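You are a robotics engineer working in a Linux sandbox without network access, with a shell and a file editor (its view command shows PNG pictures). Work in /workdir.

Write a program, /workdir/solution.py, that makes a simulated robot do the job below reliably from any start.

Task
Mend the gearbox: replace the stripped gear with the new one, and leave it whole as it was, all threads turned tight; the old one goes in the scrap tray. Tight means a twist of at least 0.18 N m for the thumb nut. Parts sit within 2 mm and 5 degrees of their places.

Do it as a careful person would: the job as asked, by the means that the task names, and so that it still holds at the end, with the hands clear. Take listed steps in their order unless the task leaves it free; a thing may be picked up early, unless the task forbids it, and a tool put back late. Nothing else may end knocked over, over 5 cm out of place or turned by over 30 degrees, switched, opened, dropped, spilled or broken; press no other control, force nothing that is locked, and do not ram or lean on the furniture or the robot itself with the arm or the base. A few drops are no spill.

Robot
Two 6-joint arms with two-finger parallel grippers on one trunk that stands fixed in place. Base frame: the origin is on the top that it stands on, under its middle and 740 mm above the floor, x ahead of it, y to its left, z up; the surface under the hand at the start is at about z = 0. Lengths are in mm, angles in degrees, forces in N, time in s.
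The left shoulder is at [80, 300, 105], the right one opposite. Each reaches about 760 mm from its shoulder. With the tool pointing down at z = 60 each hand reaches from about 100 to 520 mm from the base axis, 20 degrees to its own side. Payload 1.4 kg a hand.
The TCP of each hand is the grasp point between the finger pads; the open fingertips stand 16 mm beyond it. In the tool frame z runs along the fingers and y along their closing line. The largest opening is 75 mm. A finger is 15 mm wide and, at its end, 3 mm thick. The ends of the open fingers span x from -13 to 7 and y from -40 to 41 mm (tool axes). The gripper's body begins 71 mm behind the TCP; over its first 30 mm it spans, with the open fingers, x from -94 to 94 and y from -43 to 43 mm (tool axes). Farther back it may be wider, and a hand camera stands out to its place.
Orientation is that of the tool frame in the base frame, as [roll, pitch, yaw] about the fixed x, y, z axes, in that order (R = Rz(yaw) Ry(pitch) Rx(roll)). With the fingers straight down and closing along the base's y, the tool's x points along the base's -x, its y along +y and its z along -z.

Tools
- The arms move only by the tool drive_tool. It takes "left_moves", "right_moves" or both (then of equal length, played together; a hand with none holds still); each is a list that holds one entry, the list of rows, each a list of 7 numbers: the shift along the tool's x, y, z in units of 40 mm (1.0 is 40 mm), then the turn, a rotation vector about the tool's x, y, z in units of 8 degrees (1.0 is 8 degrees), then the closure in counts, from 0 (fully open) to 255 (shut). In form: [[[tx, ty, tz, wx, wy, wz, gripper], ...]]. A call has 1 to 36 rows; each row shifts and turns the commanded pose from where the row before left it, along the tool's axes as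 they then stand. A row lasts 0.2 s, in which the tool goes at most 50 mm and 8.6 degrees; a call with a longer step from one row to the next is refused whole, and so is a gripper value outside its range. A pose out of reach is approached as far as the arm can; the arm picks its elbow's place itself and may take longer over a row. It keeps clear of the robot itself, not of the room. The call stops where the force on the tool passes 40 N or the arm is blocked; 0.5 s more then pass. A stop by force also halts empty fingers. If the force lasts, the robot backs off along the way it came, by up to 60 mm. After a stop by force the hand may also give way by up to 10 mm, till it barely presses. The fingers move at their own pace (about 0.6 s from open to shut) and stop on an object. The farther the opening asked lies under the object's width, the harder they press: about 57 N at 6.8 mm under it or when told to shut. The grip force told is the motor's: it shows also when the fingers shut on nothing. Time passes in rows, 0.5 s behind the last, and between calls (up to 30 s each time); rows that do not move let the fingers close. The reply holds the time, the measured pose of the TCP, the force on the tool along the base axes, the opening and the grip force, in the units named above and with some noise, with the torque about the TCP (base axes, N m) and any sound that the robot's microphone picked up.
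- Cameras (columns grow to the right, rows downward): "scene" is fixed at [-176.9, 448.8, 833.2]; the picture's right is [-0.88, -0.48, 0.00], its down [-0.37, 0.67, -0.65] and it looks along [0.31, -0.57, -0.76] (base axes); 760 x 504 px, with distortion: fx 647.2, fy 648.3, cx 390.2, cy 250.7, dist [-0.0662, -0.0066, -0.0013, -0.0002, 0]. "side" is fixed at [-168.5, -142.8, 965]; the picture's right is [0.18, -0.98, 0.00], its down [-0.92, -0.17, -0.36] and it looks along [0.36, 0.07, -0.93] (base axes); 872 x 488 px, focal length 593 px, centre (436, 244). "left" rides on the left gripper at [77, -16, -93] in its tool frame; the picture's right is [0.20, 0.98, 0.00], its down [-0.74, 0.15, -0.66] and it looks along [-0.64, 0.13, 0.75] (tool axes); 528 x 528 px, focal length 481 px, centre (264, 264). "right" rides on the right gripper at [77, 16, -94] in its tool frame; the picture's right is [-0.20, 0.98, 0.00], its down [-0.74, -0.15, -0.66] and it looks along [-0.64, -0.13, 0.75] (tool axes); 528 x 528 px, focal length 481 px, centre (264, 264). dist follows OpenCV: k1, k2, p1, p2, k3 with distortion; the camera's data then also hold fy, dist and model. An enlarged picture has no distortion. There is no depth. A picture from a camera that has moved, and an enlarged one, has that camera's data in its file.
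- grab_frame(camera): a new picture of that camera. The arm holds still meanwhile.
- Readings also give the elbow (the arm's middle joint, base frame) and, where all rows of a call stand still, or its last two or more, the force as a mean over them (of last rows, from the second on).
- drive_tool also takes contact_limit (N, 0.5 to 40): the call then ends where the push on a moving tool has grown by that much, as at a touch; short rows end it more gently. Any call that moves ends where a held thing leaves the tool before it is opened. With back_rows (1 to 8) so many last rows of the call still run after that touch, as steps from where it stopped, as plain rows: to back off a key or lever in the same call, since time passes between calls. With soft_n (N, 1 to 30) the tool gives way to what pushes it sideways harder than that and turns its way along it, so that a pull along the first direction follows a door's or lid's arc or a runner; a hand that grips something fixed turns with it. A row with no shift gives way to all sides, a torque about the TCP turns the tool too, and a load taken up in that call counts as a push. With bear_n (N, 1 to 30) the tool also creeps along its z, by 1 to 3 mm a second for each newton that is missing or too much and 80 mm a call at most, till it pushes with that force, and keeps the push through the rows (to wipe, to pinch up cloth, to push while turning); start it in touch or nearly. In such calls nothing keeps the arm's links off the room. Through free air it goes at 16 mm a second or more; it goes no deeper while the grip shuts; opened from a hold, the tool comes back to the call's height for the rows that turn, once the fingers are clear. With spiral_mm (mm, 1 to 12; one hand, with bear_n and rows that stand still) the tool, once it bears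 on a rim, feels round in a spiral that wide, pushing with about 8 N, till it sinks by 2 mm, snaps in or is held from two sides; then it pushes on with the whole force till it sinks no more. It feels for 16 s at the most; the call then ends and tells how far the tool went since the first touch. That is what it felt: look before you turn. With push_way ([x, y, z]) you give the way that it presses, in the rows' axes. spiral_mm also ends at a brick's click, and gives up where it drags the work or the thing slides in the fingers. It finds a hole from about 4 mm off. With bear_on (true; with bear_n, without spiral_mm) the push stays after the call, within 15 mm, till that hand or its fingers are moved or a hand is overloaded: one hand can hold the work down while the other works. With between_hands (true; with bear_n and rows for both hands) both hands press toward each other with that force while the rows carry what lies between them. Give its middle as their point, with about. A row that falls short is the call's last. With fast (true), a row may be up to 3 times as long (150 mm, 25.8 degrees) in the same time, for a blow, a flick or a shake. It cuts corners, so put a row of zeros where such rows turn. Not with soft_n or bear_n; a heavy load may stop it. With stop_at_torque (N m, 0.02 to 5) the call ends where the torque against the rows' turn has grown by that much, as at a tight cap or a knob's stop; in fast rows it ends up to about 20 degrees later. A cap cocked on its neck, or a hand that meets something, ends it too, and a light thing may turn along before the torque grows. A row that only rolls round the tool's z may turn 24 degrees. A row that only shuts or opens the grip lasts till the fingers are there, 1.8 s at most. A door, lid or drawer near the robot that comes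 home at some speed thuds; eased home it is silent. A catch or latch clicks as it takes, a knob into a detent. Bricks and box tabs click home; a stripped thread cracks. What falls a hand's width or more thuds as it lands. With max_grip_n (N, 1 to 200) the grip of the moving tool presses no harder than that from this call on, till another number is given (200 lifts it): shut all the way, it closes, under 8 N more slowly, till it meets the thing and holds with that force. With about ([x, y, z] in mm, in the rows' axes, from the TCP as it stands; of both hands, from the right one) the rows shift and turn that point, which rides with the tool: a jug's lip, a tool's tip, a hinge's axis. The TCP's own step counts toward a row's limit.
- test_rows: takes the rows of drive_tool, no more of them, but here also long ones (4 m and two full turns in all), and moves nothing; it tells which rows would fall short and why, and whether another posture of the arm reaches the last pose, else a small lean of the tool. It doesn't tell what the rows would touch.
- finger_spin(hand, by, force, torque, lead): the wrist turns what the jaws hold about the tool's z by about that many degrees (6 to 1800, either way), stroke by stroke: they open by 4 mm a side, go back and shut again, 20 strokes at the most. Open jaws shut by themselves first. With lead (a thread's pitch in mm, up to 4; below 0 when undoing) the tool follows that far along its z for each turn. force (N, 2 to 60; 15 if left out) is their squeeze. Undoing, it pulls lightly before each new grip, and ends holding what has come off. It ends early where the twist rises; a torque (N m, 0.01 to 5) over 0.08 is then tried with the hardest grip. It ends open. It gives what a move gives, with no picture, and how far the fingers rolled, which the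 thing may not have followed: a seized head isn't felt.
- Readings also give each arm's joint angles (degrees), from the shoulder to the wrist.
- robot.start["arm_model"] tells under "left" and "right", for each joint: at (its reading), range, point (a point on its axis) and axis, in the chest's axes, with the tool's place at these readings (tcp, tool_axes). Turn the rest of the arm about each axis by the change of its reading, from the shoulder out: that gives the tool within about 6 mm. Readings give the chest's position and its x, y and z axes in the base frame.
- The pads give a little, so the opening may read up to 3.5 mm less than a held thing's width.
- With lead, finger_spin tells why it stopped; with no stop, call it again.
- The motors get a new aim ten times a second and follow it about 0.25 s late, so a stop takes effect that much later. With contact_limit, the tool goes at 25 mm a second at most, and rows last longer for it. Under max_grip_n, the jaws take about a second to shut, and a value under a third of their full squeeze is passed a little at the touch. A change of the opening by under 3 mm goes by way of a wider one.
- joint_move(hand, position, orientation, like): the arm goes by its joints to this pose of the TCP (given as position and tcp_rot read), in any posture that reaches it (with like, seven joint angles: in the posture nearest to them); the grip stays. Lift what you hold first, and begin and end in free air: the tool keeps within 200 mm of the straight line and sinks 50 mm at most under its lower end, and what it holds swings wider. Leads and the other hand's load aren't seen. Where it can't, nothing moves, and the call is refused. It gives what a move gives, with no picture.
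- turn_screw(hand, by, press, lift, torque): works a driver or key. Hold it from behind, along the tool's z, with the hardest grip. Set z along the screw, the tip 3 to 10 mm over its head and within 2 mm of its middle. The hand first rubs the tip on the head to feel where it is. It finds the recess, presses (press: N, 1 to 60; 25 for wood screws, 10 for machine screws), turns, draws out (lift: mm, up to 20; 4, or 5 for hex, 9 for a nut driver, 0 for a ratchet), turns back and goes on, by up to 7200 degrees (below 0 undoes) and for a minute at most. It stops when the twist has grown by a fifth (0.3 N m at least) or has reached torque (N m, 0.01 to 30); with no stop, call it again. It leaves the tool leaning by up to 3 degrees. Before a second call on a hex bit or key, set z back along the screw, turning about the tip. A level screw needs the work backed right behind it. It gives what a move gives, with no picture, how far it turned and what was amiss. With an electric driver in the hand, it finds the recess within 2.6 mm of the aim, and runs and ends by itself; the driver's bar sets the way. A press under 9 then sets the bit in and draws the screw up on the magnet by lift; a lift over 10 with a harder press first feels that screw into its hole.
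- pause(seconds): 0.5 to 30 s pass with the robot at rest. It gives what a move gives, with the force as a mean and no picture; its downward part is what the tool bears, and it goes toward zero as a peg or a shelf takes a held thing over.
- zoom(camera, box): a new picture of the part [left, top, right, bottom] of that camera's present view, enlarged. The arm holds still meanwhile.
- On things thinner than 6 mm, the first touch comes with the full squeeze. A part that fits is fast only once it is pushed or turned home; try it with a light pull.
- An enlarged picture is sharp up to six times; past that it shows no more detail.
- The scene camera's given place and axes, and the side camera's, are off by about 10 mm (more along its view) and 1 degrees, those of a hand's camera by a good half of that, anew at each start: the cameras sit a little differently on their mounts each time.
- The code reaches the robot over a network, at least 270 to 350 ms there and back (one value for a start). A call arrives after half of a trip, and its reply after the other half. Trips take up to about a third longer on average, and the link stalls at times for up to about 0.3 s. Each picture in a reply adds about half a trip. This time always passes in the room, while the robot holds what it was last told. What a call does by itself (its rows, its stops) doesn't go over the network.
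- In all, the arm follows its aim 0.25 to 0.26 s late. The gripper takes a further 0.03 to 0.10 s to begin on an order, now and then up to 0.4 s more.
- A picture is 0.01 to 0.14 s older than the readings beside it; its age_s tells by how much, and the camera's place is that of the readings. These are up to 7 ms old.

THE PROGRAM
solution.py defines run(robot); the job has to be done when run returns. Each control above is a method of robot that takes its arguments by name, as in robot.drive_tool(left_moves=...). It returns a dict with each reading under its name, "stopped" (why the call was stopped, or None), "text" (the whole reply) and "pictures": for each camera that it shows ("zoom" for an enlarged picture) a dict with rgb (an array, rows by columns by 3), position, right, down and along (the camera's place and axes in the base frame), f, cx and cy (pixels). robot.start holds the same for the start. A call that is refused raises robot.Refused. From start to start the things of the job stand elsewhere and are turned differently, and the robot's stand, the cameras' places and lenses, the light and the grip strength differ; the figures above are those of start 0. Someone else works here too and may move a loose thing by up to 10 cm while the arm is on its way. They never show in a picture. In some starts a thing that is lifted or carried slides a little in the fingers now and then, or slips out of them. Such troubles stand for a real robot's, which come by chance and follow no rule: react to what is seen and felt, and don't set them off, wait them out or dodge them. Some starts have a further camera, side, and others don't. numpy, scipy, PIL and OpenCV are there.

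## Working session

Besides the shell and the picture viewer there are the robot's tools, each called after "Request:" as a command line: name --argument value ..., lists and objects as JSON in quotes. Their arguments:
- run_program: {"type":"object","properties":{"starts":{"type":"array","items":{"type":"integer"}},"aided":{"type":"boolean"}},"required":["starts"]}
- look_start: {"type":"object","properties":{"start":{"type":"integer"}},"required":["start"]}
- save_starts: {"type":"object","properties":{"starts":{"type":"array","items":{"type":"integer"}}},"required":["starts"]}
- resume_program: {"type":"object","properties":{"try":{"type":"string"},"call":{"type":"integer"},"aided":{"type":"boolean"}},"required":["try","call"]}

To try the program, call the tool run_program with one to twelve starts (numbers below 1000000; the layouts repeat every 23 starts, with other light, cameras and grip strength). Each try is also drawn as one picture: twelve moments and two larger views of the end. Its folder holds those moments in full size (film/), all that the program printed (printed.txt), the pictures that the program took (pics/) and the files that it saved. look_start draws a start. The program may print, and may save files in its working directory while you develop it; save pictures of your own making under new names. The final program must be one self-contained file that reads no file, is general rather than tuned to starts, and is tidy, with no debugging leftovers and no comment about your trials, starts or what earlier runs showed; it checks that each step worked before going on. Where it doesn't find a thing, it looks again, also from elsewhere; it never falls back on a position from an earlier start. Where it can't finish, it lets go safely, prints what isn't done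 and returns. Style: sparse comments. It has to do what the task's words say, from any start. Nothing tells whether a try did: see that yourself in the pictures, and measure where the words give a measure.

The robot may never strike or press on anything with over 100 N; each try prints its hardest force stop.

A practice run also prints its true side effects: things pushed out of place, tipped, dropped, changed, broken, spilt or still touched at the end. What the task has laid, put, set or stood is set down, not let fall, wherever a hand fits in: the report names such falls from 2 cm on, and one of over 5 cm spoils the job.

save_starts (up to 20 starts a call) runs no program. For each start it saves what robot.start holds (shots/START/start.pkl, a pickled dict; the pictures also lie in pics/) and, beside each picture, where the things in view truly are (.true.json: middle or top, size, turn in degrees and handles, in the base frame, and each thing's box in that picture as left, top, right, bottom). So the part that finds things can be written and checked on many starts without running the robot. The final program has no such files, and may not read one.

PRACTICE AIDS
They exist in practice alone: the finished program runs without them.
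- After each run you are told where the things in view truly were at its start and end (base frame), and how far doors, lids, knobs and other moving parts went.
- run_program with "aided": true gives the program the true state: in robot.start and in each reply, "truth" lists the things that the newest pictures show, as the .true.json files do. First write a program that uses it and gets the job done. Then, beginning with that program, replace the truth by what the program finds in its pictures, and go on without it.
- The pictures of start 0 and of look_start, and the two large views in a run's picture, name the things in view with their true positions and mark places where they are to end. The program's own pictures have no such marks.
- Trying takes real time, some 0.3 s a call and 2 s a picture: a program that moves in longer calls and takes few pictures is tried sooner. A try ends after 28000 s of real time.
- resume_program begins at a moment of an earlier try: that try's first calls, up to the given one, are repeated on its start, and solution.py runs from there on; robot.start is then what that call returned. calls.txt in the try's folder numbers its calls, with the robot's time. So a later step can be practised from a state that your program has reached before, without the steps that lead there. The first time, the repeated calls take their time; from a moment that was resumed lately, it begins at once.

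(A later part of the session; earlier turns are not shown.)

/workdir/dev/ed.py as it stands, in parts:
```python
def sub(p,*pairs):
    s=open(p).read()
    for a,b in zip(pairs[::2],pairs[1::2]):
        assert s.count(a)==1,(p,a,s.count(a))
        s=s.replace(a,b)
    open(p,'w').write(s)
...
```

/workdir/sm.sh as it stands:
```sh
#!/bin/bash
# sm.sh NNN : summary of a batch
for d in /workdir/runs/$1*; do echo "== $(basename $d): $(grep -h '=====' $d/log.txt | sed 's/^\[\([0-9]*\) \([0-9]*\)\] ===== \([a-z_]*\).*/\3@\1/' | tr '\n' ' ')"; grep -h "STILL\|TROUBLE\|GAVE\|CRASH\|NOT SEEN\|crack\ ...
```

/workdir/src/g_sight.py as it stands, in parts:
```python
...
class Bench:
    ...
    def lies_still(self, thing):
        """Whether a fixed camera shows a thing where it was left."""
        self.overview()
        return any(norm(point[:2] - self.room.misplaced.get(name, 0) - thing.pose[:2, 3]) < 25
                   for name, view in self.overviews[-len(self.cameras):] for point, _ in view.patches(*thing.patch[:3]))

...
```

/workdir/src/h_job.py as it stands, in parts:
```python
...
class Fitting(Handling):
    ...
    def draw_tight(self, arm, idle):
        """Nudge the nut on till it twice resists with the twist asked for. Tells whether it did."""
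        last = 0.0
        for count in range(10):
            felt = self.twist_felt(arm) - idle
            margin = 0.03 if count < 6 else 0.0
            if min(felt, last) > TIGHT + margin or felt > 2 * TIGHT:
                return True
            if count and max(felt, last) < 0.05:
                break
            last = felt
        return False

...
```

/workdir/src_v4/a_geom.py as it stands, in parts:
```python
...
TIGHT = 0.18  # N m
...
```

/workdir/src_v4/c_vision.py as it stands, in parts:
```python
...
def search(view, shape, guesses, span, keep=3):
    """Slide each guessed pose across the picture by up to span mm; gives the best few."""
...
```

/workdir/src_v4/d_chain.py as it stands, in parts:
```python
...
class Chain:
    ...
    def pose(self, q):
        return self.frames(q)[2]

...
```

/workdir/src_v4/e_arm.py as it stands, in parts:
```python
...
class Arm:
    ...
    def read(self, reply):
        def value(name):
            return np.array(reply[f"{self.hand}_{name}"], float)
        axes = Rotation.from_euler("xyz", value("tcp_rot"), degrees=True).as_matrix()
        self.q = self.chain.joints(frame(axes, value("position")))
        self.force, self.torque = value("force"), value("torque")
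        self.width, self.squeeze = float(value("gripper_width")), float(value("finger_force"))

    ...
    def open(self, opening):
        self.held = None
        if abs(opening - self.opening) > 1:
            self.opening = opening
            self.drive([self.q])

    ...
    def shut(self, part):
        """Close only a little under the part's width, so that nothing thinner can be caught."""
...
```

Request:
run_program --starts '[322,323,328,329,330,337,338,339,340,342,343,344]'

```text
start 322: the program ran to its end; ended at 672 s after 411 calls; force stops 0; side effects: none; picture: runs/030_start322/film.png
truly, at the start (base frame, mm): wrist gearbox middle [114.0, -74.0, 46.0], turned -97.0 degrees; steel pinion middle [119.0, -39.0, 56.0], turned -82.0 degrees; output gear middle [108.0, -119.0, 56.0], turned -88.0 degrees; new gear middle [249.0, -51.0, 10.0], turned 44.0 degrees; clear cover middle [114.0, -74.0, 76.0], turned -97.0 degrees; thumb nut middle [114.0, -74.0, 93.0], turned -97.0 degrees; stripped gear middle [114.0, -74.0, 56.0], turned -97.0 degrees; scrap tray top [210.0, 180.0, 4.0], turned -90.0 degrees; lid middle [525.0, 240.0, 153.0], turned -80.0 degrees; penetrating oil can middle [525.0, 240.0, 81.0], turned -80.0 degrees; spacer sleeve middle [260.0, 290.0, 15.0], turned -80.0 degrees; leaflet middle [425.0, -148.0, 133.0], turned -92.0 degrees; scrap tray middle [210.0, 180.0, 15.0], turned -90.0 degrees; parts bin middle [525.0, -510.0, 63.0], turned -90.0 degrees
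truly, at the end (base frame, mm): wrist gearbox middle [115.0, -74.0, 46.0], turned -98.0 degrees; steel pinion middle [119.0, -39.0, 56.0], turned -82.0 degrees; output gear middle [108.0, -119.0, 56.0], turned -88.0 degrees; new gear middle [114.0, -74.0, 56.0], turned -53.0 degrees; clear cover middle [114.0, -74.0, 76.0], turned -98.0 degrees; thumb nut middle [115.0, -74.0, 93.0], turned -59.0 degrees; stripped gear middle [210.0, 181.0, 14.0], turned -110.0 degrees; scrap tray top [210.0, 180.0, 4.0], turned -90.0 degrees; spacer sleeve middle [260.0, 290.0, 15.0], turned -80.0 degrees; scrap tray middle [210.0, 180.0, 15.0], turned -90.0 degrees; parts bin middle [525.0, -510.0, 63.0], turned -90.0 degrees; lid middle [525.0, 240.0, 153.0], turned -80.0 degrees; leaflet middle [425.0, -148.0, 133.0], turned -92.0 degrees; penetrating oil can middle [525.0, 240.0, 81.0], turned -80.0 degrees

start 323: the program ran to its end; ended at 822 s after 558 calls; force stops 0; side effects: none; picture: runs/030_start323/film.png
truly, at the start (base frame, mm): wrist gearbox middle [311.0, -164.0, 46.0], turned -91.0 degrees; steel pinion middle [312.0, -129.0, 56.0], turned -76.0 degrees; output gear middle [311.0, -210.0, 56.0], turned -82.0 degrees; new gear middle [133.0, -152.0, 10.0], turned -124.0 degrees; clear cover middle [311.0, -164.0, 76.0], turned -91.0 degrees; thumb nut middle [311.0, -164.0, 93.0], turned -91.0 degrees; stripped gear middle [311.0, -164.0, 56.0], turned -91.0 degrees; scrap tray top [210.0, 180.0, 4.0], turned -90.0 degrees; lid middle [525.0, 240.0, 153.0], turned -80.0 degrees; penetrating oil can middle [525.0, 240.0, 81.0], turned -80.0 degrees; spacer sleeve middle [260.0, 290.0, 15.0], turned -80.0 degrees; leaflet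 middle [478.0, -80.0, 133.0], turned -86.0 degrees; scrap tray middle [210.0, 180.0, 15.0], turned -90.0 degrees; parts bin middle [525.0, -510.0, 63.0], turned -90.0 degrees
truly, at the end (base frame, mm): wrist gearbox middle [311.0, -164.0, 46.0], turned -91.0 degrees; steel pinion middle [312.0, -129.0, 56.0], turned -76.0 degrees; output gear middle [310.0, -209.0, 56.0], turned -82.0 degrees; new gear middle [311.0, -164.0, 56.0], turned -68.0 degrees; clear cover middle [311.0, -164.0, 76.0], turned -91.0 degrees; thumb nut middle [311.0, -164.0, 93.0], turned -101.0 degrees; stripped gear middle [209.0, 181.0, 14.0], turned 170.0 degrees; scrap tray top [210.0, 180.0, 4.0], turned -90.0 degrees; spacer sleeve middle [260.0, 290.0, 15.0], turned -80.0 degrees; scrap tray middle [210.0, 180.0, 15.0], turned -90.0 degrees; parts bin middle [525.0, -510.0, 63.0], turned -90.0 degrees; lid middle [525.0, 240.0, 153.0], turned -80.0 degrees; penetrating oil can middle [525.0, 240.0, 81.0], turned -80.0 degrees; leaflet middle [478.0, -80.0, 133.0], turned -86.0 degrees

start 328: the program ran to its end; ended at 637 s after 399 calls; force stops 0; side effects: none; picture: runs/030_start328/film.png
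truly, at the start (base frame, mm): wrist gearbox middle [193.0, -111.0, 46.0], turned -90.0 degrees; steel pinion middle [193.0, -75.0, 56.0], turned -75.0 degrees; output gear middle [193.0, -156.0, 56.0], turned -81.0 degrees; new gear middle [32.0, -151.0, 10.0], turned -60.0 degrees; clear cover middle [193.0, -111.0, 76.0], turned -90.0 degrees; thumb nut middle [193.0, -111.0, 93.0], turned -90.0 degrees; stripped gear middle [193.0, -111.0, 56.0], turned -90.0 degrees; scrap tray top [210.0, 180.0, 4.0], turned -90.0 degrees; lid middle [525.0, 240.0, 153.0], turned -80.0 degrees; penetrating oil can middle [525.0, 240.0, 81.0], turned -80.0 degrees; spacer sleeve middle [260.0, 290.0, 15.0], turned -80.0 degrees; parts bin middle [525.0, -510.0, 63.0], turned -90.0 degrees; scrap tray middle [210.0, 180.0, 15.0], turned -90.0 degrees; leaflet middle [406.0, -81.0, 133.0], turned -96.0 degrees
truly, at the end (base frame, mm): wrist gearbox middle [193.0, -110.0, 46.0], turned -90.0 degrees; steel pinion middle [193.0, -75.0, 56.0], turned -73.0 degrees; output gear middle [193.0, -156.0, 56.0], turned -81.0 degrees; new gear middle [193.0, -111.0, 56.0], turned 22.0 degrees; clear cover middle [193.0, -111.0, 76.0], turned -90.0 degrees; thumb nut middle [193.0, -110.0, 93.0], turned -26.0 degrees; stripped gear middle [209.0, 181.0, 14.0], turned 90.0 degrees; scrap tray top [210.0, 180.0, 4.0], turned -90.0 degrees; spacer sleeve middle [260.0, 290.0, 15.0], turned -80.0 degrees; scrap tray middle [210.0, 180.0, 15.0], turned -90.0 degrees; parts bin middle [525.0, -510.0, 63.0], turned -90.0 degrees; lid middle [525.0, 240.0, 153.0], turned -80.0 degrees; penetrating oil can middle [525.0, 240.0, 81.0], turned -80.0 degrees; leaflet middle [406.0, -81.0,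 133.0], turned -96.0 degrees

start 329: the program ran to its end; ended at 658 s after 426 calls; force stops 0; side effects: none; picture: runs/030_start329/film.png
truly, at the start (base frame, mm): wrist gearbox middle [206.0, -102.0, 46.0], turned -20.0 degrees; steel pinion middle [173.0, -89.0, 56.0], turned -5.0 degrees; output gear middle [249.0, -117.0, 56.0], turned -11.0 degrees; new gear middle [229.0, -250.0, 10.0], turned 95.0 degrees; clear cover middle [206.0, -102.0, 76.0], turned -20.0 degrees; thumb nut middle [206.0, -102.0, 93.0], turned -20.0 degrees; stripped gear middle [206.0, -102.0, 56.0], turned -20.0 degrees; scrap tray top [210.0, 130.0, 4.0], turned -90.0 degrees; lid middle [525.0, 190.0, 153.0], turned -80.0 degrees; penetrating oil can middle [525.0, 190.0, 81.0], turned -80.0 degrees; spacer sleeve middle [260.0, 240.0, 15.0], turned -80.0 degrees; leaflet middle [476.0, -196.0, 133.0], turned -92.0 degrees; scrap tray middle [210.0, 130.0, 15.0], turned -90.0 degrees; parts bin middle [525.0, -560.0, 63.0], turned -90.0 degrees; parts bin middle [525.0, 680.0, 63.0], turned -93.0 degrees
truly, at the end (base frame, mm): wrist gearbox middle [206.0, -101.0, 46.0], turned -21.0 degrees; steel pinion middle [173.0, -88.0, 56.0], turned -6.0 degrees; output gear middle [248.0, -117.0, 56.0], turned -12.0 degrees; new gear middle [206.0, -101.0, 56.0], turned -134.0 degrees; clear cover middle [206.0, -101.0, 76.0], turned -21.0 degrees; thumb nut middle [206.0, -101.0, 93.0], turned 21.0 degrees; stripped gear middle [208.0, 133.0, 14.0], turned -90.0 degrees; scrap tray top [210.0, 130.0, 4.0], turned -90.0 degrees; spacer sleeve middle [260.0, 240.0, 15.0], turned -80.0 degrees; scrap tray middle [210.0, 130.0, 15.0], turned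 -90.0 degrees; leaflet middle [476.0, -196.0, 133.0], turned -92.0 degrees; parts bin middle [525.0, -560.0, 63.0], turned -90.0 degrees; lid middle [525.0, 190.0, 153.0], turned -80.0 degrees; penetrating oil can middle [525.0, 190.0, 81.0], turned -80.0 degrees; parts bin middle [525.0, 680.0, 63.0], turned -93.0 degrees

start 330: the program ran to its end; ended at 639 s after 420 calls; force stops 0; side effects: none; picture: runs/030_start330/film.png
truly, at the start (base frame, mm): wrist gearbox middle [152.0, -78.0, 46.0], turned -26.0 degrees; steel pinion middle [120.0, -62.0, 56.0], turned -11.0 degrees; output gear middle [193.0, -97.0, 56.0], turned -17.0 degrees; new gear middle [201.0, -399.0, 10.0], turned 121.0 degrees; clear cover middle [152.0, -78.0, 76.0], turned -26.0 degrees; thumb nut middle [152.0, -78.0, 93.0], turned -26.0 degrees; stripped gear middle [152.0, -78.0, 56.0], turned -26.0 degrees; scrap tray top [210.0, 180.0, 4.0], turned -90.0 degrees; lid middle [525.0, 240.0, 153.0], turned -80.0 degrees; penetrating oil can middle [525.0, 240.0, 81.0], turned -80.0 degrees; spacer sleeve middle [260.0, 290.0, 15.0], turned -80.0 degrees; scrap tray middle [210.0, 180.0, 15.0], turned -90.0 degrees; leaflet middle [471.0, -85.0, 133.0], turned -85.0 degrees; parts bin middle [525.0, -510.0, 63.0], turned -90.0 degrees
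truly, at the end (base frame, mm): wrist gearbox middle [155.0, -74.0, 46.0], turned -30.0 degrees; steel pinion middle [124.0, -56.0, 56.0], turned -15.0 degrees; output gear middle [194.0, -97.0, 56.0], turned -21.0 degrees; new gear middle [155.0, -74.0, 56.0], turned 173.0 degrees; clear cover middle [155.0, -74.0, 76.0], turned -30.0 degrees; thumb nut middle [155.0, -74.0, 93.0], turned 138.0 degrees; stripped gear middle [209.0, 181.0, 14.0], turned -90.0 degrees; scrap tray top [210.0, 180.0, 4.0], turned -90.0 degrees; spacer sleeve middle [260.0, 290.0, 15.0], turned -80.0 degrees; scrap tray middle [210.0, 180.0, 15.0], turned -90.0 degrees; parts bin middle [525.0, -510.0, 63.0], turned -90.0 degrees; lid middle [525.0, 240.0, 153.0], turned -80.0 degrees; penetrating oil can middle [525.0, 240.0, 81.0], turned -80.0 degrees; leaflet middle [471.0, -85.0, 133.0], turned -85.0 degrees

start 337: the program ran to its end; ended at 658 s after 406 calls; force stops 0; side effects: none; picture: runs/030_start337/film.png
truly, at the start (base frame, mm): wrist gearbox middle [134.0, 120.0, 46.0], turned -9.0 degrees; steel pinion middle [99.0, 126.0, 56.0], turned 6.0 degrees; output gear middle [179.0, 113.0, 56.0], turned 0.0 degrees; new gear middle [155.0, -113.0, 10.0], turned -144.0 degrees; clear cover middle [134.0, 120.0, 76.0], turned -9.0 degrees; thumb nut middle [134.0, 120.0, 93.0], turned -9.0 degrees; stripped gear middle [134.0, 120.0, 56.0], turned -9.0 degrees; scrap tray top [210.0, 380.0, 4.0], turned -90.0 degrees; lid middle [525.0, 440.0, 153.0], turned -80.0 degrees; parts bin middle [525.0, -310.0, 63.0], turned -90.0 degrees; penetrating oil can middle [525.0, 440.0, 81.0], turned -80.0 degrees; spacer sleeve middle [260.0,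 490.0, 15.0], turned -80.0 degrees; scrap tray middle [210.0, 380.0, 15.0], turned -90.0 degrees; leaflet middle [405.0, 98.0, 133.0], turned -84.0 degrees
truly, at the end (base frame, mm): wrist gearbox middle [134.0, 119.0, 46.0], turned -9.0 degrees; steel pinion middle [99.0, 125.0, 56.0], turned 6.0 degrees; output gear middle [179.0, 113.0, 56.0], turned 0.0 degrees; new gear middle [134.0, 120.0, 56.0], turned 125.0 degrees; clear cover middle [134.0, 119.0, 76.0], turned -9.0 degrees; thumb nut middle [134.0, 119.0, 93.0], turned 83.0 degrees; stripped gear middle [204.0, 381.0, 14.0], turned 149.0 degrees; scrap tray top [210.0, 380.0, 4.0], turned -90.0 degrees; scrap tray middle [210.0, 380.0, 15.0], turned -90.0 degrees; spacer sleeve middle [260.0, 490.0, 15.0], turned -80.0 degrees; lid middle [525.0, 440.0, 153.0], turned -80.0 degrees; penetrating oil can middle [525.0, 440.0, 81.0], turned -80.0 degrees; parts bin middle [525.0, -310.0, 63.0], turned -90.0 degrees; knurled nut middle [245.0, -758.0, 7.0], turned -90.0 degrees; leaflet middle [405.0, 98.0, 133.0], turned -84.0 degrees; knurled nut middle [245.0, -814.0, 7.0], turned -90.0 degrees

start 338: the program ran to its end; ended at 738 s after 475 calls; force stops 0; side effects: none; picture: runs/030_start338/film.png
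truly, at the start (base frame, mm): wrist gearbox middle [152.0, 20.0, 46.0], turned -90.0 degrees; steel pinion middle [153.0, 55.0, 56.0], turned -75.0 degrees; output gear middle [152.0, -25.0, 56.0], turned -81.0 degrees; new gear middle [220.0, -157.0, 10.0], turned -98.0 degrees; clear cover middle [152.0, 20.0, 76.0], turned -90.0 degrees; thumb nut middle [152.0, 20.0, 93.0], turned -90.0 degrees; stripped gear middle [152.0, 20.0, 56.0], turned -90.0 degrees; scrap tray top [210.0, 380.0, 4.0], turned -90.0 degrees; parts bin middle [525.0, -310.0, 63.0], turned -90.0 degrees; scrap tray middle [210.0, 380.0, 15.0], turned -90.0 degrees; leaflet middle [430.0, 132.0, 133.0], turned -87.0 degrees; spacer sleeve middle [260.0, 490.0, 15.0], turned -80.0 degrees; lid middle [525.0, 440.0, 153.0], turned -80.0 degrees; penetrating oil can middle [525.0, 440.0, 81.0], turned -80.0 degrees
truly, at the end (base frame, mm): wrist gearbox middle [153.0, 20.0, 46.0], turned -90.0 degrees; steel pinion middle [153.0, 56.0, 56.0], turned -76.0 degrees; output gear middle [153.0, -25.0, 56.0], turned -81.0 degrees; new gear middle [153.0, 20.0, 56.0], turned -113.0 degrees; clear cover middle [153.0, 20.0, 76.0], turned -90.0 degrees; thumb nut middle [153.0, 20.0, 93.0], turned -121.0 degrees; stripped gear middle [205.0, 383.0, 14.0], turned -30.0 degrees; scrap tray top [210.0, 380.0, 4.0], turned -90.0 degrees; scrap tray middle [210.0, 380.0, 15.0], turned -90.0 degrees; spacer sleeve middle [260.0, 490.0, 15.0], turned -80.0 degrees; lid middle [525.0, 440.0, 153.0], turned -80.0 degrees; penetrating oil can middle [525.0, 440.0, 81.0], turned -80.0 degrees; parts bin middle [525.0, -310.0, 63.0], turned -90.0 degrees; leaflet middle [430.0, 132.0, 133.0], turned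 -87.0 degrees; knurled nut middle [245.0, -758.0, 7.0], turned -90.0 degrees; knurled nut middle [245.0, -814.0, 7.0], turned -90.0 degrees

start 339: the program ran to its end; ended at 636 s after 436 calls; force stops 0; side effects: none; picture: runs/030_start339/film.png
truly, at the start (base frame, mm): wrist gearbox middle [213.0, 117.0, 46.0], turned -31.0 degrees; steel pinion middle [182.0, 136.0, 56.0], turned -16.0 degrees; output gear middle [251.0, 94.0, 56.0], turned -22.0 degrees; new gear middle [58.0, -83.0, 10.0], turned 39.0 degrees; clear cover middle [213.0, 117.0, 76.0], turned -31.0 degrees; thumb nut middle [213.0, 117.0, 93.0], turned -31.0 degrees; stripped gear middle [213.0, 117.0, 56.0], turned -31.0 degrees; scrap tray top [210.0, 380.0, 4.0], turned -90.0 degrees; parts bin middle [525.0, -310.0, 63.0], turned -90.0 degrees; lid middle [525.0, 440.0, 153.0], turned -80.0 degrees; penetrating oil can middle [525.0, 440.0, 81.0], turned -80.0 degrees; scrap tray middle [210.0, 380.0, 15.0], turned -90.0 degrees; spacer sleeve middle [260.0, 490.0, 15.0], turned -80.0 degrees; leaflet middle [475.0, 11.0, 133.0], turned -80.0 degrees; parts bin middle [525.0, -690.0, 63.0], turned -87.0 degrees
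truly, at the end (base frame, mm): wrist gearbox middle [213.0, 117.0, 46.0], turned -31.0 degrees; steel pinion middle [183.0, 136.0, 56.0], turned -16.0 degrees; output gear middle [252.0, 94.0, 56.0], turned -22.0 degrees; new gear middle [213.0, 118.0, 56.0], turned -99.0 degrees; clear cover middle [213.0, 118.0, 76.0], turned -31.0 degrees; thumb nut middle [213.0, 117.0, 93.0], turned 19.0 degrees; stripped gear middle [210.0, 379.0, 14.0], turned 125.0 degrees; scrap tray top [210.0, 380.0, 4.0], turned -90.0 degrees; scrap tray middle [210.0, 380.0, 15.0], turned -90.0 degrees; spacer sleeve middle [260.0, 490.0, 15.0], turned -80.0 degrees; lid middle [525.0, 440.0, 153.0], turned -80.0 degrees; penetrating oil can middle [525.0, 440.0, 81.0], turned -80.0 degrees; parts bin middle [525.0, -310.0, 63.0], turned -90.0 degrees; knurled nut middle [245.0, -758.0, 7.0], turned -90.0 degrees; knurled nut middle [245.0, -814.0, 7.0], turned -90.0 degrees; parts bin middle [525.0, -690.0, 63.0], turned -87.0 degrees

start 340: the program ran to its end; ended at 648 s after 406 calls; force stops 0; side effects: none; picture: runs/030_start340/film.png
truly, at the start (base frame, mm): wrist gearbox middle [239.0, -34.0, 46.0], turned -150.0 degrees; steel pinion middle [270.0, -16.0, 56.0], turned -135.0 degrees; output gear middle [200.0, -57.0, 56.0], turned -141.0 degrees; new gear middle [25.0, -89.0, 10.0], turned -120.0 degrees; clear cover middle [239.0, -34.0, 76.0], turned -150.0 degrees; thumb nut middle [239.0, -34.0, 93.0], turned -150.0 degrees; stripped gear middle [239.0, -34.0, 56.0], turned -150.0 degrees; scrap tray top [210.0, 180.0, 4.0], turned -90.0 degrees; lid middle [525.0, 240.0, 153.0], turned -80.0 degrees; penetrating oil can middle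 [525.0, 240.0, 81.0], turned -80.0 degrees; spacer sleeve middle [260.0, 290.0, 15.0], turned -80.0 degrees; leaflet middle [504.0, -137.0, 133.0], turned -82.0 degrees; scrap tray middle [210.0, 180.0, 15.0], turned -90.0 degrees; parts bin middle [525.0, -510.0, 63.0], turned -90.0 degrees
truly, at the end (base frame, mm): wrist gearbox middle [239.0, -34.0, 46.0], turned -150.0 degrees; steel pinion middle [270.0, -16.0, 56.0], turned -132.0 degrees; output gear middle [200.0, -57.0, 56.0], turned -140.0 degrees; new gear middle [239.0, -34.0, 56.0], turned 8.0 degrees; clear cover middle [239.0, -34.0, 76.0], turned -150.0 degrees; thumb nut middle [239.0, -34.0, 93.0], turned -57.0 degrees; stripped gear middle [207.0, 182.0, 14.0], turned -70.0 degrees; scrap tray top [210.0, 180.0, 4.0], turned -90.0 degrees; spacer sleeve middle [260.0, 290.0, 15.0], turned -80.0 degrees; scrap tray middle [210.0, 180.0, 15.0], turned -90.0 degrees; parts bin middle [525.0, -510.0, 63.0], turned -90.0 degrees; lid middle [525.0, 240.0, 153.0], turned -80.0 degrees; penetrating oil can middle [525.0, 240.0, 81.0], turned -80.0 degrees; leaflet middle [504.0, -137.0, 133.0], turned -82.0 degrees

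start 342: the program ran to its end; ended at 660 s after 415 calls; force stops 0; side effects: none; picture: runs/030_start342/film.png
truly, at the start (base frame, mm): wrist gearbox middle [188.0, 3.0, 46.0], turned -136.0 degrees; steel pinion middle [213.0, 27.0, 56.0], turned -121.0 degrees; output gear middle [155.0, -29.0, 56.0], turned -127.0 degrees; new gear middle [110.0, -163.0, 10.0], turned 65.0 degrees; clear cover middle [188.0, 3.0, 76.0], turned -136.0 degrees; thumb nut middle [188.0, 3.0, 93.0], turned -136.0 degrees; stripped gear middle [188.0, 3.0, 56.0], turned -136.0 degrees; scrap tray top [210.0, 380.0, 4.0], turned -90.0 degrees; parts bin middle [525.0, -310.0, 63.0], turned -90.0 degrees; scrap tray middle [210.0, 380.0, 15.0], turned -90.0 degrees; spacer sleeve middle [260.0, 490.0, 15.0], turned -80.0 degrees; lid middle [525.0, 440.0, 153.0], turned -80.0 degrees; leaflet middle [440.0, 67.0, 133.0], turned -103.0 degrees; penetrating oil can middle [525.0, 440.0, 81.0], turned -80.0 degrees
truly, at the end (base frame, mm): wrist gearbox middle [180.0, 8.0, 46.0], turned -144.0 degrees; steel pinion middle [209.0, 29.0, 56.0], turned -129.0 degrees; output gear middle [144.0, -19.0, 56.0], turned -135.0 degrees; new gear middle [181.0, 8.0, 56.0], turned 171.0 degrees; clear cover middle [181.0, 8.0, 76.0], turned -144.0 degrees; thumb nut middle [180.0, 8.0, 93.0], turned -86.0 degrees; stripped gear middle [213.0, 386.0, 14.0], turned 90.0 degrees; scrap tray top [210.0, 380.0, 4.0], turned -90.0 degrees; scrap tray middle [210.0, 380.0, 15.0], turned -90.0 degrees; spacer sleeve middle [260.0, 490.0, 15.0], turned -80.0 degrees; lid middle [525.0, 440.0, 153.0], turned -80.0 degrees; penetrating oil can middle [525.0, 440.0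, 81.0], turned -80.0 degrees; parts bin middle [525.0, -310.0, 63.0], turned -90.0 degrees; knurled nut middle [245.0, -758.0, 7.0], turned -90.0 degrees; leaflet middle [440.0, 67.0, 133.0], turned -103.0 degrees; knurled nut middle [245.0, -814.0, 7.0], turned -90.0 degrees

start 343: the program ran to its end; ended at 666 s after 436 calls; force stops 0; side effects: none; picture: runs/030_start343/film.png
truly, at the start (base frame, mm): wrist gearbox middle [88.0, -137.0, 46.0], turned -27.0 degrees; steel pinion middle [57.0, -121.0, 56.0], turned -12.0 degrees; output gear middle [129.0, -157.0, 56.0], turned -18.0 degrees; new gear middle [234.0, -27.0, 10.0], turned -89.0 degrees; clear cover middle [88.0, -137.0, 76.0], turned -27.0 degrees; thumb nut middle [88.0, -137.0, 93.0], turned -27.0 degrees; stripped gear middle [88.0, -137.0, 56.0], turned -27.0 degrees; scrap tray top [210.0, 180.0, 4.0], turned -90.0 degrees; lid middle [525.0, 240.0, 153.0], turned -80.0 degrees; penetrating oil can middle [525.0, 240.0, 81.0], turned -80.0 degrees; spacer sleeve middle [260.0, 290.0, 15.0], turned -80.0 degrees; scrap tray middle [210.0, 180.0, 15.0], turned -90.0 degrees; leaflet middle [432.0, -52.0, 133.0], turned -89.0 degrees; parts bin middle [525.0, -510.0, 63.0], turned -90.0 degrees
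truly, at the end (base frame, mm): wrist gearbox middle [91.0, -135.0, 46.0], turned -30.0 degrees; steel pinion middle [60.0, -118.0, 56.0], turned -14.0 degrees; output gear middle [130.0, -158.0, 56.0], turned -21.0 degrees; new gear middle [91.0, -135.0, 56.0], turned -165.0 degrees; clear cover middle [91.0, -135.0, 76.0], turned -30.0 degrees; thumb nut middle [91.0, -135.0, 93.0], turned 12.0 degrees; stripped gear middle [211.0, 180.0, 14.0], turned -70.0 degrees; scrap tray top [210.0, 180.0, 4.0], turned -90.0 degrees; spacer sleeve middle [260.0, 290.0, 15.0], turned -80.0 degrees; scrap tray middle [210.0, 180.0, 15.0], turned -90.0 degrees; lid middle [525.0, 240.0, 153.0], turned -80.0 degrees; parts bin middle [525.0, -510.0, 63.0], turned -90.0 degrees; penetrating oil can middle [525.0, 240.0, 81.0], turned -80.0 degrees; leaflet middle [432.0, -52.0, 133.0], turned -89.0 degrees

start 344: the program ran to its end; ended at 677 s after 413 calls; force stops 0; side effects: none; picture: runs/030_start344/film.png
truly, at the start (base frame, mm): wrist gearbox middle [144.0, -101.0, 46.0], turned -119.0 degrees; steel pinion middle [161.0, -70.0, 56.0], turned -104.0 degrees; output gear middle [122.0, -141.0, 56.0], turned -110.0 degrees; new gear middle [-24.0, -279.0, 10.0], turned 173.0 degrees; clear cover middle [144.0, -101.0, 76.0], turned -119.0 degrees; thumb nut middle [144.0, -101.0, 93.0], turned -119.0 degrees; stripped gear middle [144.0, -101.0, 56.0], turned -119.0 degrees; scrap tray top [160.0, 130.0, 4.0], turned -90.0 degrees; lid middle [475.0, 190.0, 153.0], turned -80.0 degrees; penetrating oil can middle [475.0, 190.0, 81.0], turned -80.0 degrees; leaflet middle [438.0, -215.0, 133.0], turned -83.0 degrees; spacer sleeve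 middle [210.0, 240.0, 15.0], turned -80.0 degrees; scrap tray middle [160.0, 130.0, 15.0], turned -90.0 degrees; parts bin middle [475.0, -560.0, 63.0], turned -90.0 degrees; parts bin middle [475.0, 680.0, 63.0], turned -93.0 degrees
truly, at the end (base frame, mm): wrist gearbox middle [145.0, -101.0, 46.0], turned -120.0 degrees; steel pinion middle [163.0, -71.0, 56.0], turned -105.0 degrees; output gear middle [122.0, -140.0, 56.0], turned -111.0 degrees; new gear middle [145.0, -101.0, 56.0], turned 172.0 degrees; clear cover middle [145.0, -101.0, 76.0], turned -120.0 degrees; thumb nut middle [145.0, -101.0, 93.0], turned -168.0 degrees; stripped gear middle [160.0, 133.0, 14.0], turned -110.0 degrees; scrap tray top [160.0, 130.0, 4.0], turned -90.0 degrees; spacer sleeve middle [210.0, 240.0, 15.0], turned -80.0 degrees; leaflet middle [438.0, -215.0, 133.0], turned -83.0 degrees; parts bin middle [475.0, -560.0, 63.0], turned -90.0 degrees; scrap tray middle [160.0, 130.0, 15.0], turned -90.0 degrees; lid middle [475.0, 190.0, 153.0], turned -80.0 degrees; penetrating oil can middle [475.0, 190.0, 81.0], turned -80.0 degrees; parts bin middle [475.0, 680.0, 63.0], turned -93.0 degrees
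```

```bash
cd /workdir && ./sm.sh 030 7
```

```text
== 030_start322: survey@0 remove_nut@22 remove_cover@117 scrap_old_gear@137 fit_new_gear@198 fit_cover@238 fit_nut@265 check_box@400 check_tray@406 clear_hands@411 end@411 
[411 671] STILL True [('scene', array([ 0., -6.]), np.float64(0.88)), ('side', array([ 7., -1.]), np.float64(0.92))]
   W64.4 W79.9 T0.143 T0.22 T0.227 T0.293 T0.357 
== 030_start323: survey@0 remove_nut@22 remove_cover@190 scrap_old_gear@210 fit_new_gear@278 fit_cover@324 fit_nut@347 check_box@547 check_tray@553 clear_hands@558 end@558 
[255 385] TROUBLE Moved the stripped gear was not where it had been pick_up<fetch<put_in_tray<scrap_old_gear
[294 430] TROUBLE Moved the new gear was not where it had been pick_up<fetch<fit<fit_new_gear
[558 821] STILL True [('side', array([12.,  3.]), np.float64(0.86))]
   T0.157 T0.153 T0.223 T0.25 T0.347 
== 030_start328: survey@0 remove_nut@22 remove_cover@115 scrap_old_gear@136 fit_new_gear@195 fit_cover@239 fit_nut@266 check_box@388 check_tray@394 clear_hands@399 end@399 
[399 636] STILL True [('scene', array([ 3., 16.]), np.float64(0.84)), ('side', array([1., 3.]), np.float64(0.81))]
   W63.9 W79.4 T0.173 T0.233 T0.263 T0.307 
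== 030_start329: survey@0 remove_nut@22 remove_cover@127 scrap_old_gear@149 fit_new_gear@213 fit_cover@251 fit_nut@278 check_box@415 check_tray@421 clear_hands@426 end@426 
[426 657] STILL True [('scene', array([14.,  4.]), np.float64(0.43)), ('side', array([7., 3.]), np.float64(0.88))]
   W80.2 T0.087 T0.153 T0.19 T0.223 T0.317 T0.4 
== 030_start330: survey@0 remove_nut@22 remove_cover@127 scrap_old_gear@150 fit_new_gear@214 fit_cover@256 fit_nut@282 check_box@409 check_tray@415 clear_hands@420 end@420 
[191 299] TROUBLE Moved the stripped gear was not where it had been pick_up<fetch<put_in_tray<scrap_old_gear
[420 638] STILL True [('side', array([-4., 14.]), np.float64(0.88))]
   T0.157 T0.2 T0.32 T0.357 
== 030_start337: survey@0 remove_nut@22 remove_cover@129 scrap_old_gear@152 fit_new_gear@182 fit_cover@235 fit_nut@270 check_box@395 check_tray@401 clear_hands@406 end@406 
[202 333] TROUBLE Moved the new gear was not where it had been pick_up<fetch<fit<fit_new_gear
[406 657] STILL True [('scene', array([ 7., -5.]), np.float64(0.7)), ('side', array([ 5., -3.]), np.float64(0.87))]
   W80.0 W91.3 T0.13 T0.177 T0.267 T0.333 
== 030_start338: survey@0 remove_nut@22 remove_cover@126 scrap_old_gear@147 fit_new_gear@177 fit_cover@288 fit_nut@316 check_box@464 check_tray@470 clear_hands@475 end@475 
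[203 309] TROUBLE Slipped the new gear slipped out of the fingers drive<follow<travel<approach<go
[240 372] TROUBLE Moved the new gear was not where it had been pick_up<fetch<fit<fit_new_gear
[327 493] TROUBLE Slipped the thumb nut slipped out of the fingers drive<follow<pick_up<fetch<fit_nut
[328 494] TROUBLE Bumped the left arm was stopped: stopped in row 1 (left hand): the held thing left the tool; the commanded pose is now the
[475 736] STILL True [('scene', array([ 7., -1.]), np.float64(0.72)), ('side', array([ 1., -7.]), np.float64(0.87))]
   T0.153 T0.17 T0.263 T0.253 
== 030_start339: survey@0 remove_nut@22 remove_cover@132 scrap_old_gear@153 fit_new_gear@184 fit_cover@257 fit_nut@294 check_box@425 check_tray@431 clear_hands@436 end@436 
[201 301] TROUBLE Moved the new gear was not where it had been pick_up<fetch<fit<fit_new_gear
[216 319] TROUBLE Slipped the new gear slipped out of the fingers drive<follow<travel<approach<go
[436 635] STILL True [('scene', array([17.,  7.]), np.float64(0.62)), ('side', array([ 18., -12.]), np.float64(0.18))]
   W79.8 W69.3 T0.147 T0.163 T0.223 T0.337 T0.353 
== 030_start340: survey@0 remove_nut@22 remove_cover@116 scrap_old_gear@139 fit_new_gear@200 fit_cover@237 fit_nut@266 check_box@395 check_tray@401 clear_hands@406 end@406 
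[406 647] STILL True [('side', array([-2., -6.]), np.float64(0.91))]
   W64.4 W80.8 T0.153 T0.17 T0.243 T0.3 T0.377 
== 030_start342: survey@0 remove_nut@26 remove_cover@127 scrap_old_gear@149 fit_new_gear@213 fit_cover@250 fit_nut@276 check_box@404 check_tray@410 clear_hands@415 end@415 
[191 310] TROUBLE Moved the stripped gear was not where it had been pick_up<fetch<put_in_tray<scrap_old_gear
[415 659] STILL True [('scene', array([24., -5.]), np.float64(0.71)), ('side', array([ 10., -24.]), np.float64(0.82))]
   T0.123 T0.117 T0.187 T0.287 T0.257 
== 030_start343: survey@0 remove_nut@22 remove_cover@127 scrap_old_gear@148 fit_new_gear@215 fit_cover@253 fit_nut@288 check_box@425 check_tray@431 clear_hands@436 end@436 
[191 310] TROUBLE Moved the stripped gear was not where it had been pick_up<fetch<put_in_tray<scrap_old_gear
[436 665] STILL True [('scene', array([16.,  2.]), np.float64(0.79)), ('side', array([3., 5.]), np.float64(0.89))]
   W80.4 T0.123 T0.153 T0.217 T0.303 T0.363 
== 030_start344: survey@0 remove_nut@22 remove_cover@122 scrap_old_gear@142 fit_new_gear@180 fit_cover@244 fit_nut@268 check_box@402 check_tray@408 clear_hands@413 end@413 
[413 676] STILL True [('scene', array([-1., -7.]), np.float64(0.89)), ('side', array([-7., -4.]), np.float64(0.94))]
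   W79.5 T0.16 T0.2 T0.227 T0.313 T0.393 
```

```bash
cd /workdir && ./lg.sh 030_start342 "^.\(39[0-9]\|40[0-9]\) " 190 | grep -v "ranked\|route"; cat lg.sh
```

```text
[390 627] r twist_felt<draw_tight<tighten 0 seconds=0.5 p [175.4 14.5 107.6] F [1.3 -0.1 0.4] Tz 0.13 w 30.9 56.4
[390 627] TWIST 0.123
[391 628] r turn_nut<twist_felt<draw_tight 1 fast=False p [175.1 14.7 107.4] F [0.2 0.8 -0.2] Tz 0.11 w 30.9 56.6
[392 629] r twist_felt<draw_tight<tighten 0 seconds=0.5 p [175.2 14.6 107.3] F [0.6 0.5 -0.1] Tz 0.12 w 30.9 55.8
[393 630] r twist_felt<draw_tight<tighten 0 seconds=0.5 p [175.2 14.6 107.3] F [0.5 0.6 1.3] Tz 0.12 w 30.9 56.1
[393 630] TWIST 0.117
[394 632] r turn_nut<twist_felt<draw_tight 1 fast=False p [174.9 14.7 107.2] F [1.1 -1.7 -0.5] Tz 0.23 w 30.9 56.5
[395 633] r twist_felt<draw_tight<tighten 0 seconds=0.5 p [174.9 14.7 107.2] F [0.2 -1.3 -0.2] Tz 0.17 w 30.9 57.1
[396 634] r twist_felt<draw_tight<tighten 0 seconds=0.5 p [174.9 14.7 107.2] F [0.2 1.3 -0.1] Tz 0.16 w 30.9 55.9
[396 634] TWIST 0.187
[397 635] r turn_nut<twist_felt<draw_tight 1 fast=False p [173.6 15.1 106.8] F [0.3 -0.3 1.2] Tz 0.42 w 30.9 56.9
[398 637] r twist_felt<draw_tight<tighten 0 seconds=0.5 p [173.6 15. 106.8] F [-0.1 -0.7 0.5] Tz 0.23 w 30.9 56.4
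[399 638] r twist_felt<draw_tight<tighten 0 seconds=0.5 p [173.6 15. 106.8] F [0.1 -0.7 0.4] Tz 0.21 w 30.9 56.7
[399 638] TWIST 0.287
[400 639] r turn_nut<twist_felt<draw_tight 1 fast=False p [172.5 16.3 106.6] F [-2.6 -3.1 0.4] Tz 0.41 w 30.9 56.0
[401 640] r twist_felt<draw_tight<tighten 0 seconds=0.5 p [172.5 16.4 106.6] F [-0.5 0.8 -0.1] Tz 0.21 w 30.9 56.9
[402 642] r twist_felt<draw_tight<tighten 0 seconds=0.5 p [172.4 16.4 106.6] F [-2. -0.3 -1.] Tz 0.15 w 30.9 56.4
[402 642] TWIST 0.257
[403 644] r open<tighten<fit_nut<attempt 1 p [173.7 15.3 106.8] F [-0.7 0.8 0.9] Tz 0.02 w 47.7 0.0
[404 645] r rise<tighten<fit_nut 2 p [173. 15. 127.8] F [0.3 -0.5 -0.1] Tz 0.01 w 47.7 0.0
[404 645] ===== check_box call 404 real 989
[405 646] r open<gaze<check_box<attempt 1 p [173.5 14.8 129.1] F [0.6 -1.2 -1.] Tz -0.02 w 74.5 0.0
[408 650] r travel<approach<go 10 p [168.5 1.7 145.7] F [-0.2 0.2 0.5] Tz -0.01 w 74.5 0.0
[409 650] look r gearbox [170.4 9. -0.9 -0.3 -0.3 -144.6] 0.83
[409 650] seat thumb nut [0.2 0. 84.2 -0.2 -0.3 -0.] 0.83
[410 650] look r gearbox [170.1 8.6 -0.6 -0.1 -0.2 -144.7] 0.84
[410 650] seat cover [0.1 0.6 68.8 -0.5 -0.2 0.3] 0.84
[410 650] ===== check_tray call 410 real 996
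[413 659] r travel<approach<park 16 p [213.7 -431.1 175.1] F [1.1 0. -0.3] Tz 0.02 w 74.5 0.1
[415 659] STILL True [('scene', array([24., -5.]), np.float64(0.71)), ('side', array([10., -24.]), np.float64(0.82))]
[415 659] ===== clear_hands call 415 real 1003
[415 659] ===== end call 415 real 1003
#!/bin/bash
# lg.sh run [from-pattern] [width] : log without plain moves
awk -v p="${2:-=====}" '$0~p{f=1} f' /workdir/runs/$1*/log.txt | sed 's/stopped in row \([0-9]*\) ([a-z ]*): the force on the tool changed.*/TOUCH \1/; s/  */ /g; s/\[ /[/g; s/ \]/]/g; s/ err \[[^]]*\] cpu [0-9.]*//; s/<run[^ ]*//' | cut -c1-${3:-150}awk: warning: escape sequence `\(' treated as plain `('
awk: warning: escape sequence `\|' treated as plain `|'
awk: warning: escape sequence `\)' treated as plain `)'
```

```bash
cd /workdir && for d in runs/029* runs/030*; do echo "$(basename $d | cut -c10-): $(grep -h 'twist_felt\|TWIST' $d/log.txt | sed 's/.*TWIST.*/|/; s/.*Tz \([-0-9.]*\) .*/\1/; s/^0\././' | tr '\n' ' ')"; done
```

```text
235: .22 .16 .1 | .28 .21 .22 | .27 .25 .18 | .49 .25 .21 | .5 .34 .3 | 
301: .15 .15 .11 | .26 .15 .15 | .3 .28 .22 | .44 .31 .24 | 
302: .22 .01 .0 | .2 .0 .02 | .33 .05 .03 | .38 -0.02 .04 | .48 .02 .01 | 
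303: .19 .1 .09 | .31 .16 .15 | .38 .17 .16 | .31 .25 .2 | .46 .32 .28 | 
304: .19 .15 .14 | .32 .18 .11 | .35 .14 .14 | .34 .31 .21 | .38 .35 .28 | 
308: .2 .09 .11 | .27 .24 .18 | .36 .24 .23 | .46 .26 .21 | 
309: .13 .07 .11 | .27 .15 .18 | .31 .27 .18 | .36 .17 .15 | .54 .35 .31 | 
310: .17 .02 .03 | .2 .01 -0.01 | .31 .01 .0 | .51 .0 -0.01 | .44 .01 .03 | 
311: .23 .15 .1 | .22 .21 .09 | .23 .2 .18 | .31 .25 .18 | .51 .32 .31 | .55 .29 .27 | 
312: .22 .16 .11 | .21 .15 .14 | .14 .14 .15 | .41 .24 .17 | .49 .38 .24 | 
313: .28 .02 -0.01 | .27 .01 .03 | .27 .02 -0.01 | .48 -0.01 .03 | .49 -0.01 .0 | 
318: .23 .02 -0.01 | .23 .0 .0 | .35 .0 -0.03 | .35 .01 -0.01 | .43 -0.02 -0.02 | 
322: .22 .14 .07 | .29 .21 .16 | .28 .22 .18 | .35 .29 .24 | .44 .33 .3 | 
323: .23 .1 .14 | .17 .14 .15 | .29 .2 .18 | .35 .23 .17 | .47 .28 .29 | 
328: .19 .14 .19 | .38 .17 .15 | .39 .21 .19 | .41 .27 .24 | 
329: .13 .06 .07 | .21 .11 .14 | .3 .15 .12 | .3 .2 .17 | .36 .31 .28 | .52 .39 .29 | 
330: .18 .16 .13 | .25 .18 .17 | .44 .29 .23 | .47 .3 .3 | 
337: .17 .01 .01 | .22 .0 -0.01 | .32 .0 -0.01 | .38 .02 -0.02 | 
338: .2 .03 .03 | .23 .0 .02 | .38 .0 .02 | .28 -0.01 .02 | 
339: .19 -0.02 .0 | .22 -0.01 -0.04 | .29 -0.01 .0 | .45 -0.01 -0.02 | .4 .01 -0.02 | 
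340: .3 .08 .08 | .28 .11 .12 | .29 .24 .2 | .35 .3 .25 | .47 .35 .31 | 
342: .1 .14 .13 | .11 .12 .12 | .23 .17 .16 | .42 .23 .21 | .41 .21 .15 | 
343: .2 .09 .08 | .2 .12 .14 | .25 .2 .2 | .35 .29 .27 | .52 .32 .25 | 
344: .2 .13 .15 | .25 .2 .15 | .3 .18 .2 | .49 .23 .22 | .53 .34 .31 | 
```

```bash
cd /workdir && cat > /tmp/e.py <<'EOF'
exec(open('dev/ed.py').read())
sub('src/g_sight.py','''thing.pose[:2, 3]) < 25
''','''thing.pose[:2, 3]) < 35
''')
sub('src/h_job.py','''        """Nudge the nut on till it twice resists with the twist asked for. Tells whether it did."""
''','''        """Nudge the nut on till it resists with more than the twist asked for: twice, or once by far."""
''','''felt > 2 * TIGHT:''','''felt > 1.4 * TIGHT:''')
EOF
python3 /tmp/e.py; ./lg.sh 030_start338 "^.32[5-9] " 230 | head -24;  python3 -m pyflakes --version; cat src/[a-y]_*.py | awk 'length>125' | wc -l; cat src/[a-y]_*.py | awk 'length>120' | cut -c1-140
```

```text
[325 490] l shut<pick_up<fetch<fit_nut 2 p [172.3 166.2 20.2] F [0.8 -0.1 -0.2] Tz -0.05 w 30.4 49.1
[326 492] l pick_up<fetch<fit_nut 2 p [175. 169.3 40.3] F [0.6 -0.2 0.4] Tz -0.02 w 20.6 0.2
[327 493] r drive<pick_up<fetch 0 seconds=0.7 p [216.8 -430.2 176.9] F [-1.1 0.1 0.5] Tz 0.0 w 33.9 0.0
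[327 493] TROUBLE Slipped the thumb nut slipped out of the fingers drive<follow<pick_up<fetch<fit_nut
[328 494] l rise<back_off<attempt 2 p [175.2 169.1 41.5] F [0.2 0. -0.1] Tz 0.01 w 23.2 0.1 stopped in row 1 (left hand): the held thing left the tool; the commanded pose is now the measured one
[328 494] TROUBLE Bumped the left arm was stopped: stopped in row 1 (left hand): the held thing left the tool; the commanded pose is now the measured one drive<follow<rise<back_off<attempt
[329 496] l rise<back_off<attempt 2 p [174.9 169.1 60.2] F [0.2 0.3 -0.7] Tz -0.02 w 23.2 0.0
[330 497] l open<gaze<find<trace 1 p [175. 168.3 60.9] F [0.7 -0.2 -0.7] Tz 0.01 w 74.7 0.1
[330 497] ranked l 490 [0.7 0.7 0.7 0.8] [53. -36. 124. 80. 91. 14.] cpu 0.5
[331 497] route z 74 88 102 115 128 141 worst 0.0 cpu 0.1
[333 501] l travel<approach<go 11 p [123.5 204.9 140.5] F [0.1 0.3 -0.9] Tz 0.05 w 74.7 0.0
[334 501] look l thumb nut [172.4 173.4 1. 0.8 -0.1 0.] 0.78
[335 503] l open<pick_up<fetch<fit_nut 1 p [123.6 205. 140.5] F [-0.2 0.1 -0.5] Tz 0.01 w 52.5 0.2
[335 503] ranked l 491 [0.2 0.3 0.4 0.4] [31. -24. 139. 64. 89. 91.] cpu 0.8
[336 503] route z 128 117 105 93 81 69 56 worst 0.0 cpu 0.1
[338 508] l travel<approach<go 13 p [179.6 175.9 57.5] F [1.2 -0.4 -0.6] Tz -0.01 w 52.5 0.0
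[339 508] look l thumb nut [172.3 174.1 -1. 0.3 -0.1 0.] 0.82
[340 510] l settle<pick_up 2 p [177.3 171.8 36.7] F [0.6 -0.3 0.5] Tz -0.01 w 52.5 0.0
[340 510] settled [0.3 -0.4 -1.1 0.1 -0.2 0.3]
[341 510] look l thumb nut [172.1 173.4 -0.8 -0.2 -0.4 0.] 0.79
[342 512] l settle<pick_up 2 p [176.5 169.4 20.5] F [-0.3 -0.3 0.] Tz -0.05 w 52.5 0.2
[343 514] l settle<pick_up 1 p [175.8 169. 20.6] F [1. -0.3 0.2] Tz 0.02 w 52.5 0.0
[343 514] settled [-0.4 -0.3 0.2 0.1 0.1 -0.2]
[344 516] l shut<pick_up<fetch<fit_nut 2 p [175.5 168.4 20.5] F [1. -0.2 -0.5] Tz 0.0 w 30.8 49.8
0
        rows = [[*(twist(inv(a) @ b) / (40, 40, 40, 8, 8, 8)).round(5).tolist(), closure] for a, b in zip(poses, poses[1:])]
            yield silhouette(view, shape, colour, thing.pose) if thing is self.tray else refit(view, shape, thing.pose, 16.0)
            colour, area, height, span = ("black", 650, 80, 14.0) if self.cover in self.mounted else ("blue", 1900, 56, 60.0)
                    yield max((silhouette(view, shape, colour, flat(x, y, yaw)) for yaw in (0, 60, 120)), key=lambda f: f[1])
        poses = [self.holding_at(arm, z, yaw + swing * np.sin(a / 2), *size * np.sin(a / 4) * np.r_[np.cos(a), np.sin(a)])
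        yaw = self.go_to_box(arm, [(0, [self.holding_at(arm, z, y) for z in (Box.stud + 14, part.seat)], y) for y in yaws])
python3.13: No module named pyflakes
```

```bash
cd /workdir && cat > /tmp/s.py <<'EOF'
import glob,re
seen=set()
for f in sorted(glob.glob('runs/*/log.txt')):
    L=open(f).read().split('\n');shut=None;last=None;box=None
    for l in L:
        m=re.match(r'\[(\d+) (\d+)\]\s+([lr]) (\S+) .*p \[([^\]]*)\]',l)
        b=re.search(r'look . gearbox \[\s*(\S+)\s+(\S+)',l)
        if b: box=[float(b[1]),float(b[2])]
        if m and 'seconds' not in l:
            last=(int(m[2]),m[4].split('<')[0],[round(float(x)) for x in m[5].split()])
            if m[4].startswith('shut'): shut=last+(m[4].split('<')[1],)
        if 'TROUBLE Slipped' in l and 'out of the fingers' in l and shut:
            d=lambda a,b:round(sum((x-y)**2 for x,y in zip(a,b))**.5)
            print(f.split('/')[1],l.split()[5],shut[3],'dt',last[0]-shut[0],last[1],'z',last[2][2],'moved',d(last[2],shut[2]),'frombox',d(last[2][:2],box))
EOF
python3 /tmp/s.py
```

```text
015_start1 cover pick_up dt 5 approach z 178 moved 164 frombox 157
018_start1 cover lift_off dt 11 set_down z 43 moved 246 frombox 240
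018_start4 thumb pick_up dt 247 wind z 101 moved 191 frombox 16
025_start0 cover pick_up dt 5 approach z 175 moved 210 frombox 305
025_start0 thumb pick_up dt 7 approach z 175 moved 270 frombox 307
026_start14 new pick_up dt 6 travel z 76 moved 143 frombox 116
026_start17 thumb straddle_nut dt 22 regrip z 107 moved 16 frombox 11
026_start20 thumb straddle_nut dt 18 regrip z 106 moved 13 frombox 20
026_start5 thumb pick_up dt 6 travel z 133 moved 170 frombox 33
026_start8 thumb straddle_nut dt 104 regrip z 109 moved 33 frombox 32
027_start6 new pick_up dt 2 pick_up z 49 moved 21 frombox 168
027_start7 new pick_up dt 6 travel z 100 moved 124 frombox 60
027_start7 cover pick_up dt 1 pick_up z 42 moved 21 frombox 355
028_start230 thumb grip_nut dt 11 travel z 106 moved 207 frombox 212
028_start236 cover pick_up dt 6 travel z 119 moved 133 frombox 216
028_start236 cover pick_up dt 5 travel z 150 moved 134 frombox 211
028_start236 thumb pick_up dt 9 travel z 116 moved 311 frombox 116
028_start238 cover lift_off dt 10 travel z 72 moved 465 frombox 448
028_start251 cover pick_up dt 1 pick_up z 39 moved 19 frombox 361
029_start311 thumb pick_up dt 6 travel z 73 moved 148 frombox 285
030_start338 new pick_up dt 5 travel z 87 moved 78 frombox 155
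030_start338 thumb pick_up dt 2 pick_up z 40 moved 20 frombox 152
030_start339 new pick_up dt 6 travel z 124 moved 222 frombox 65
```

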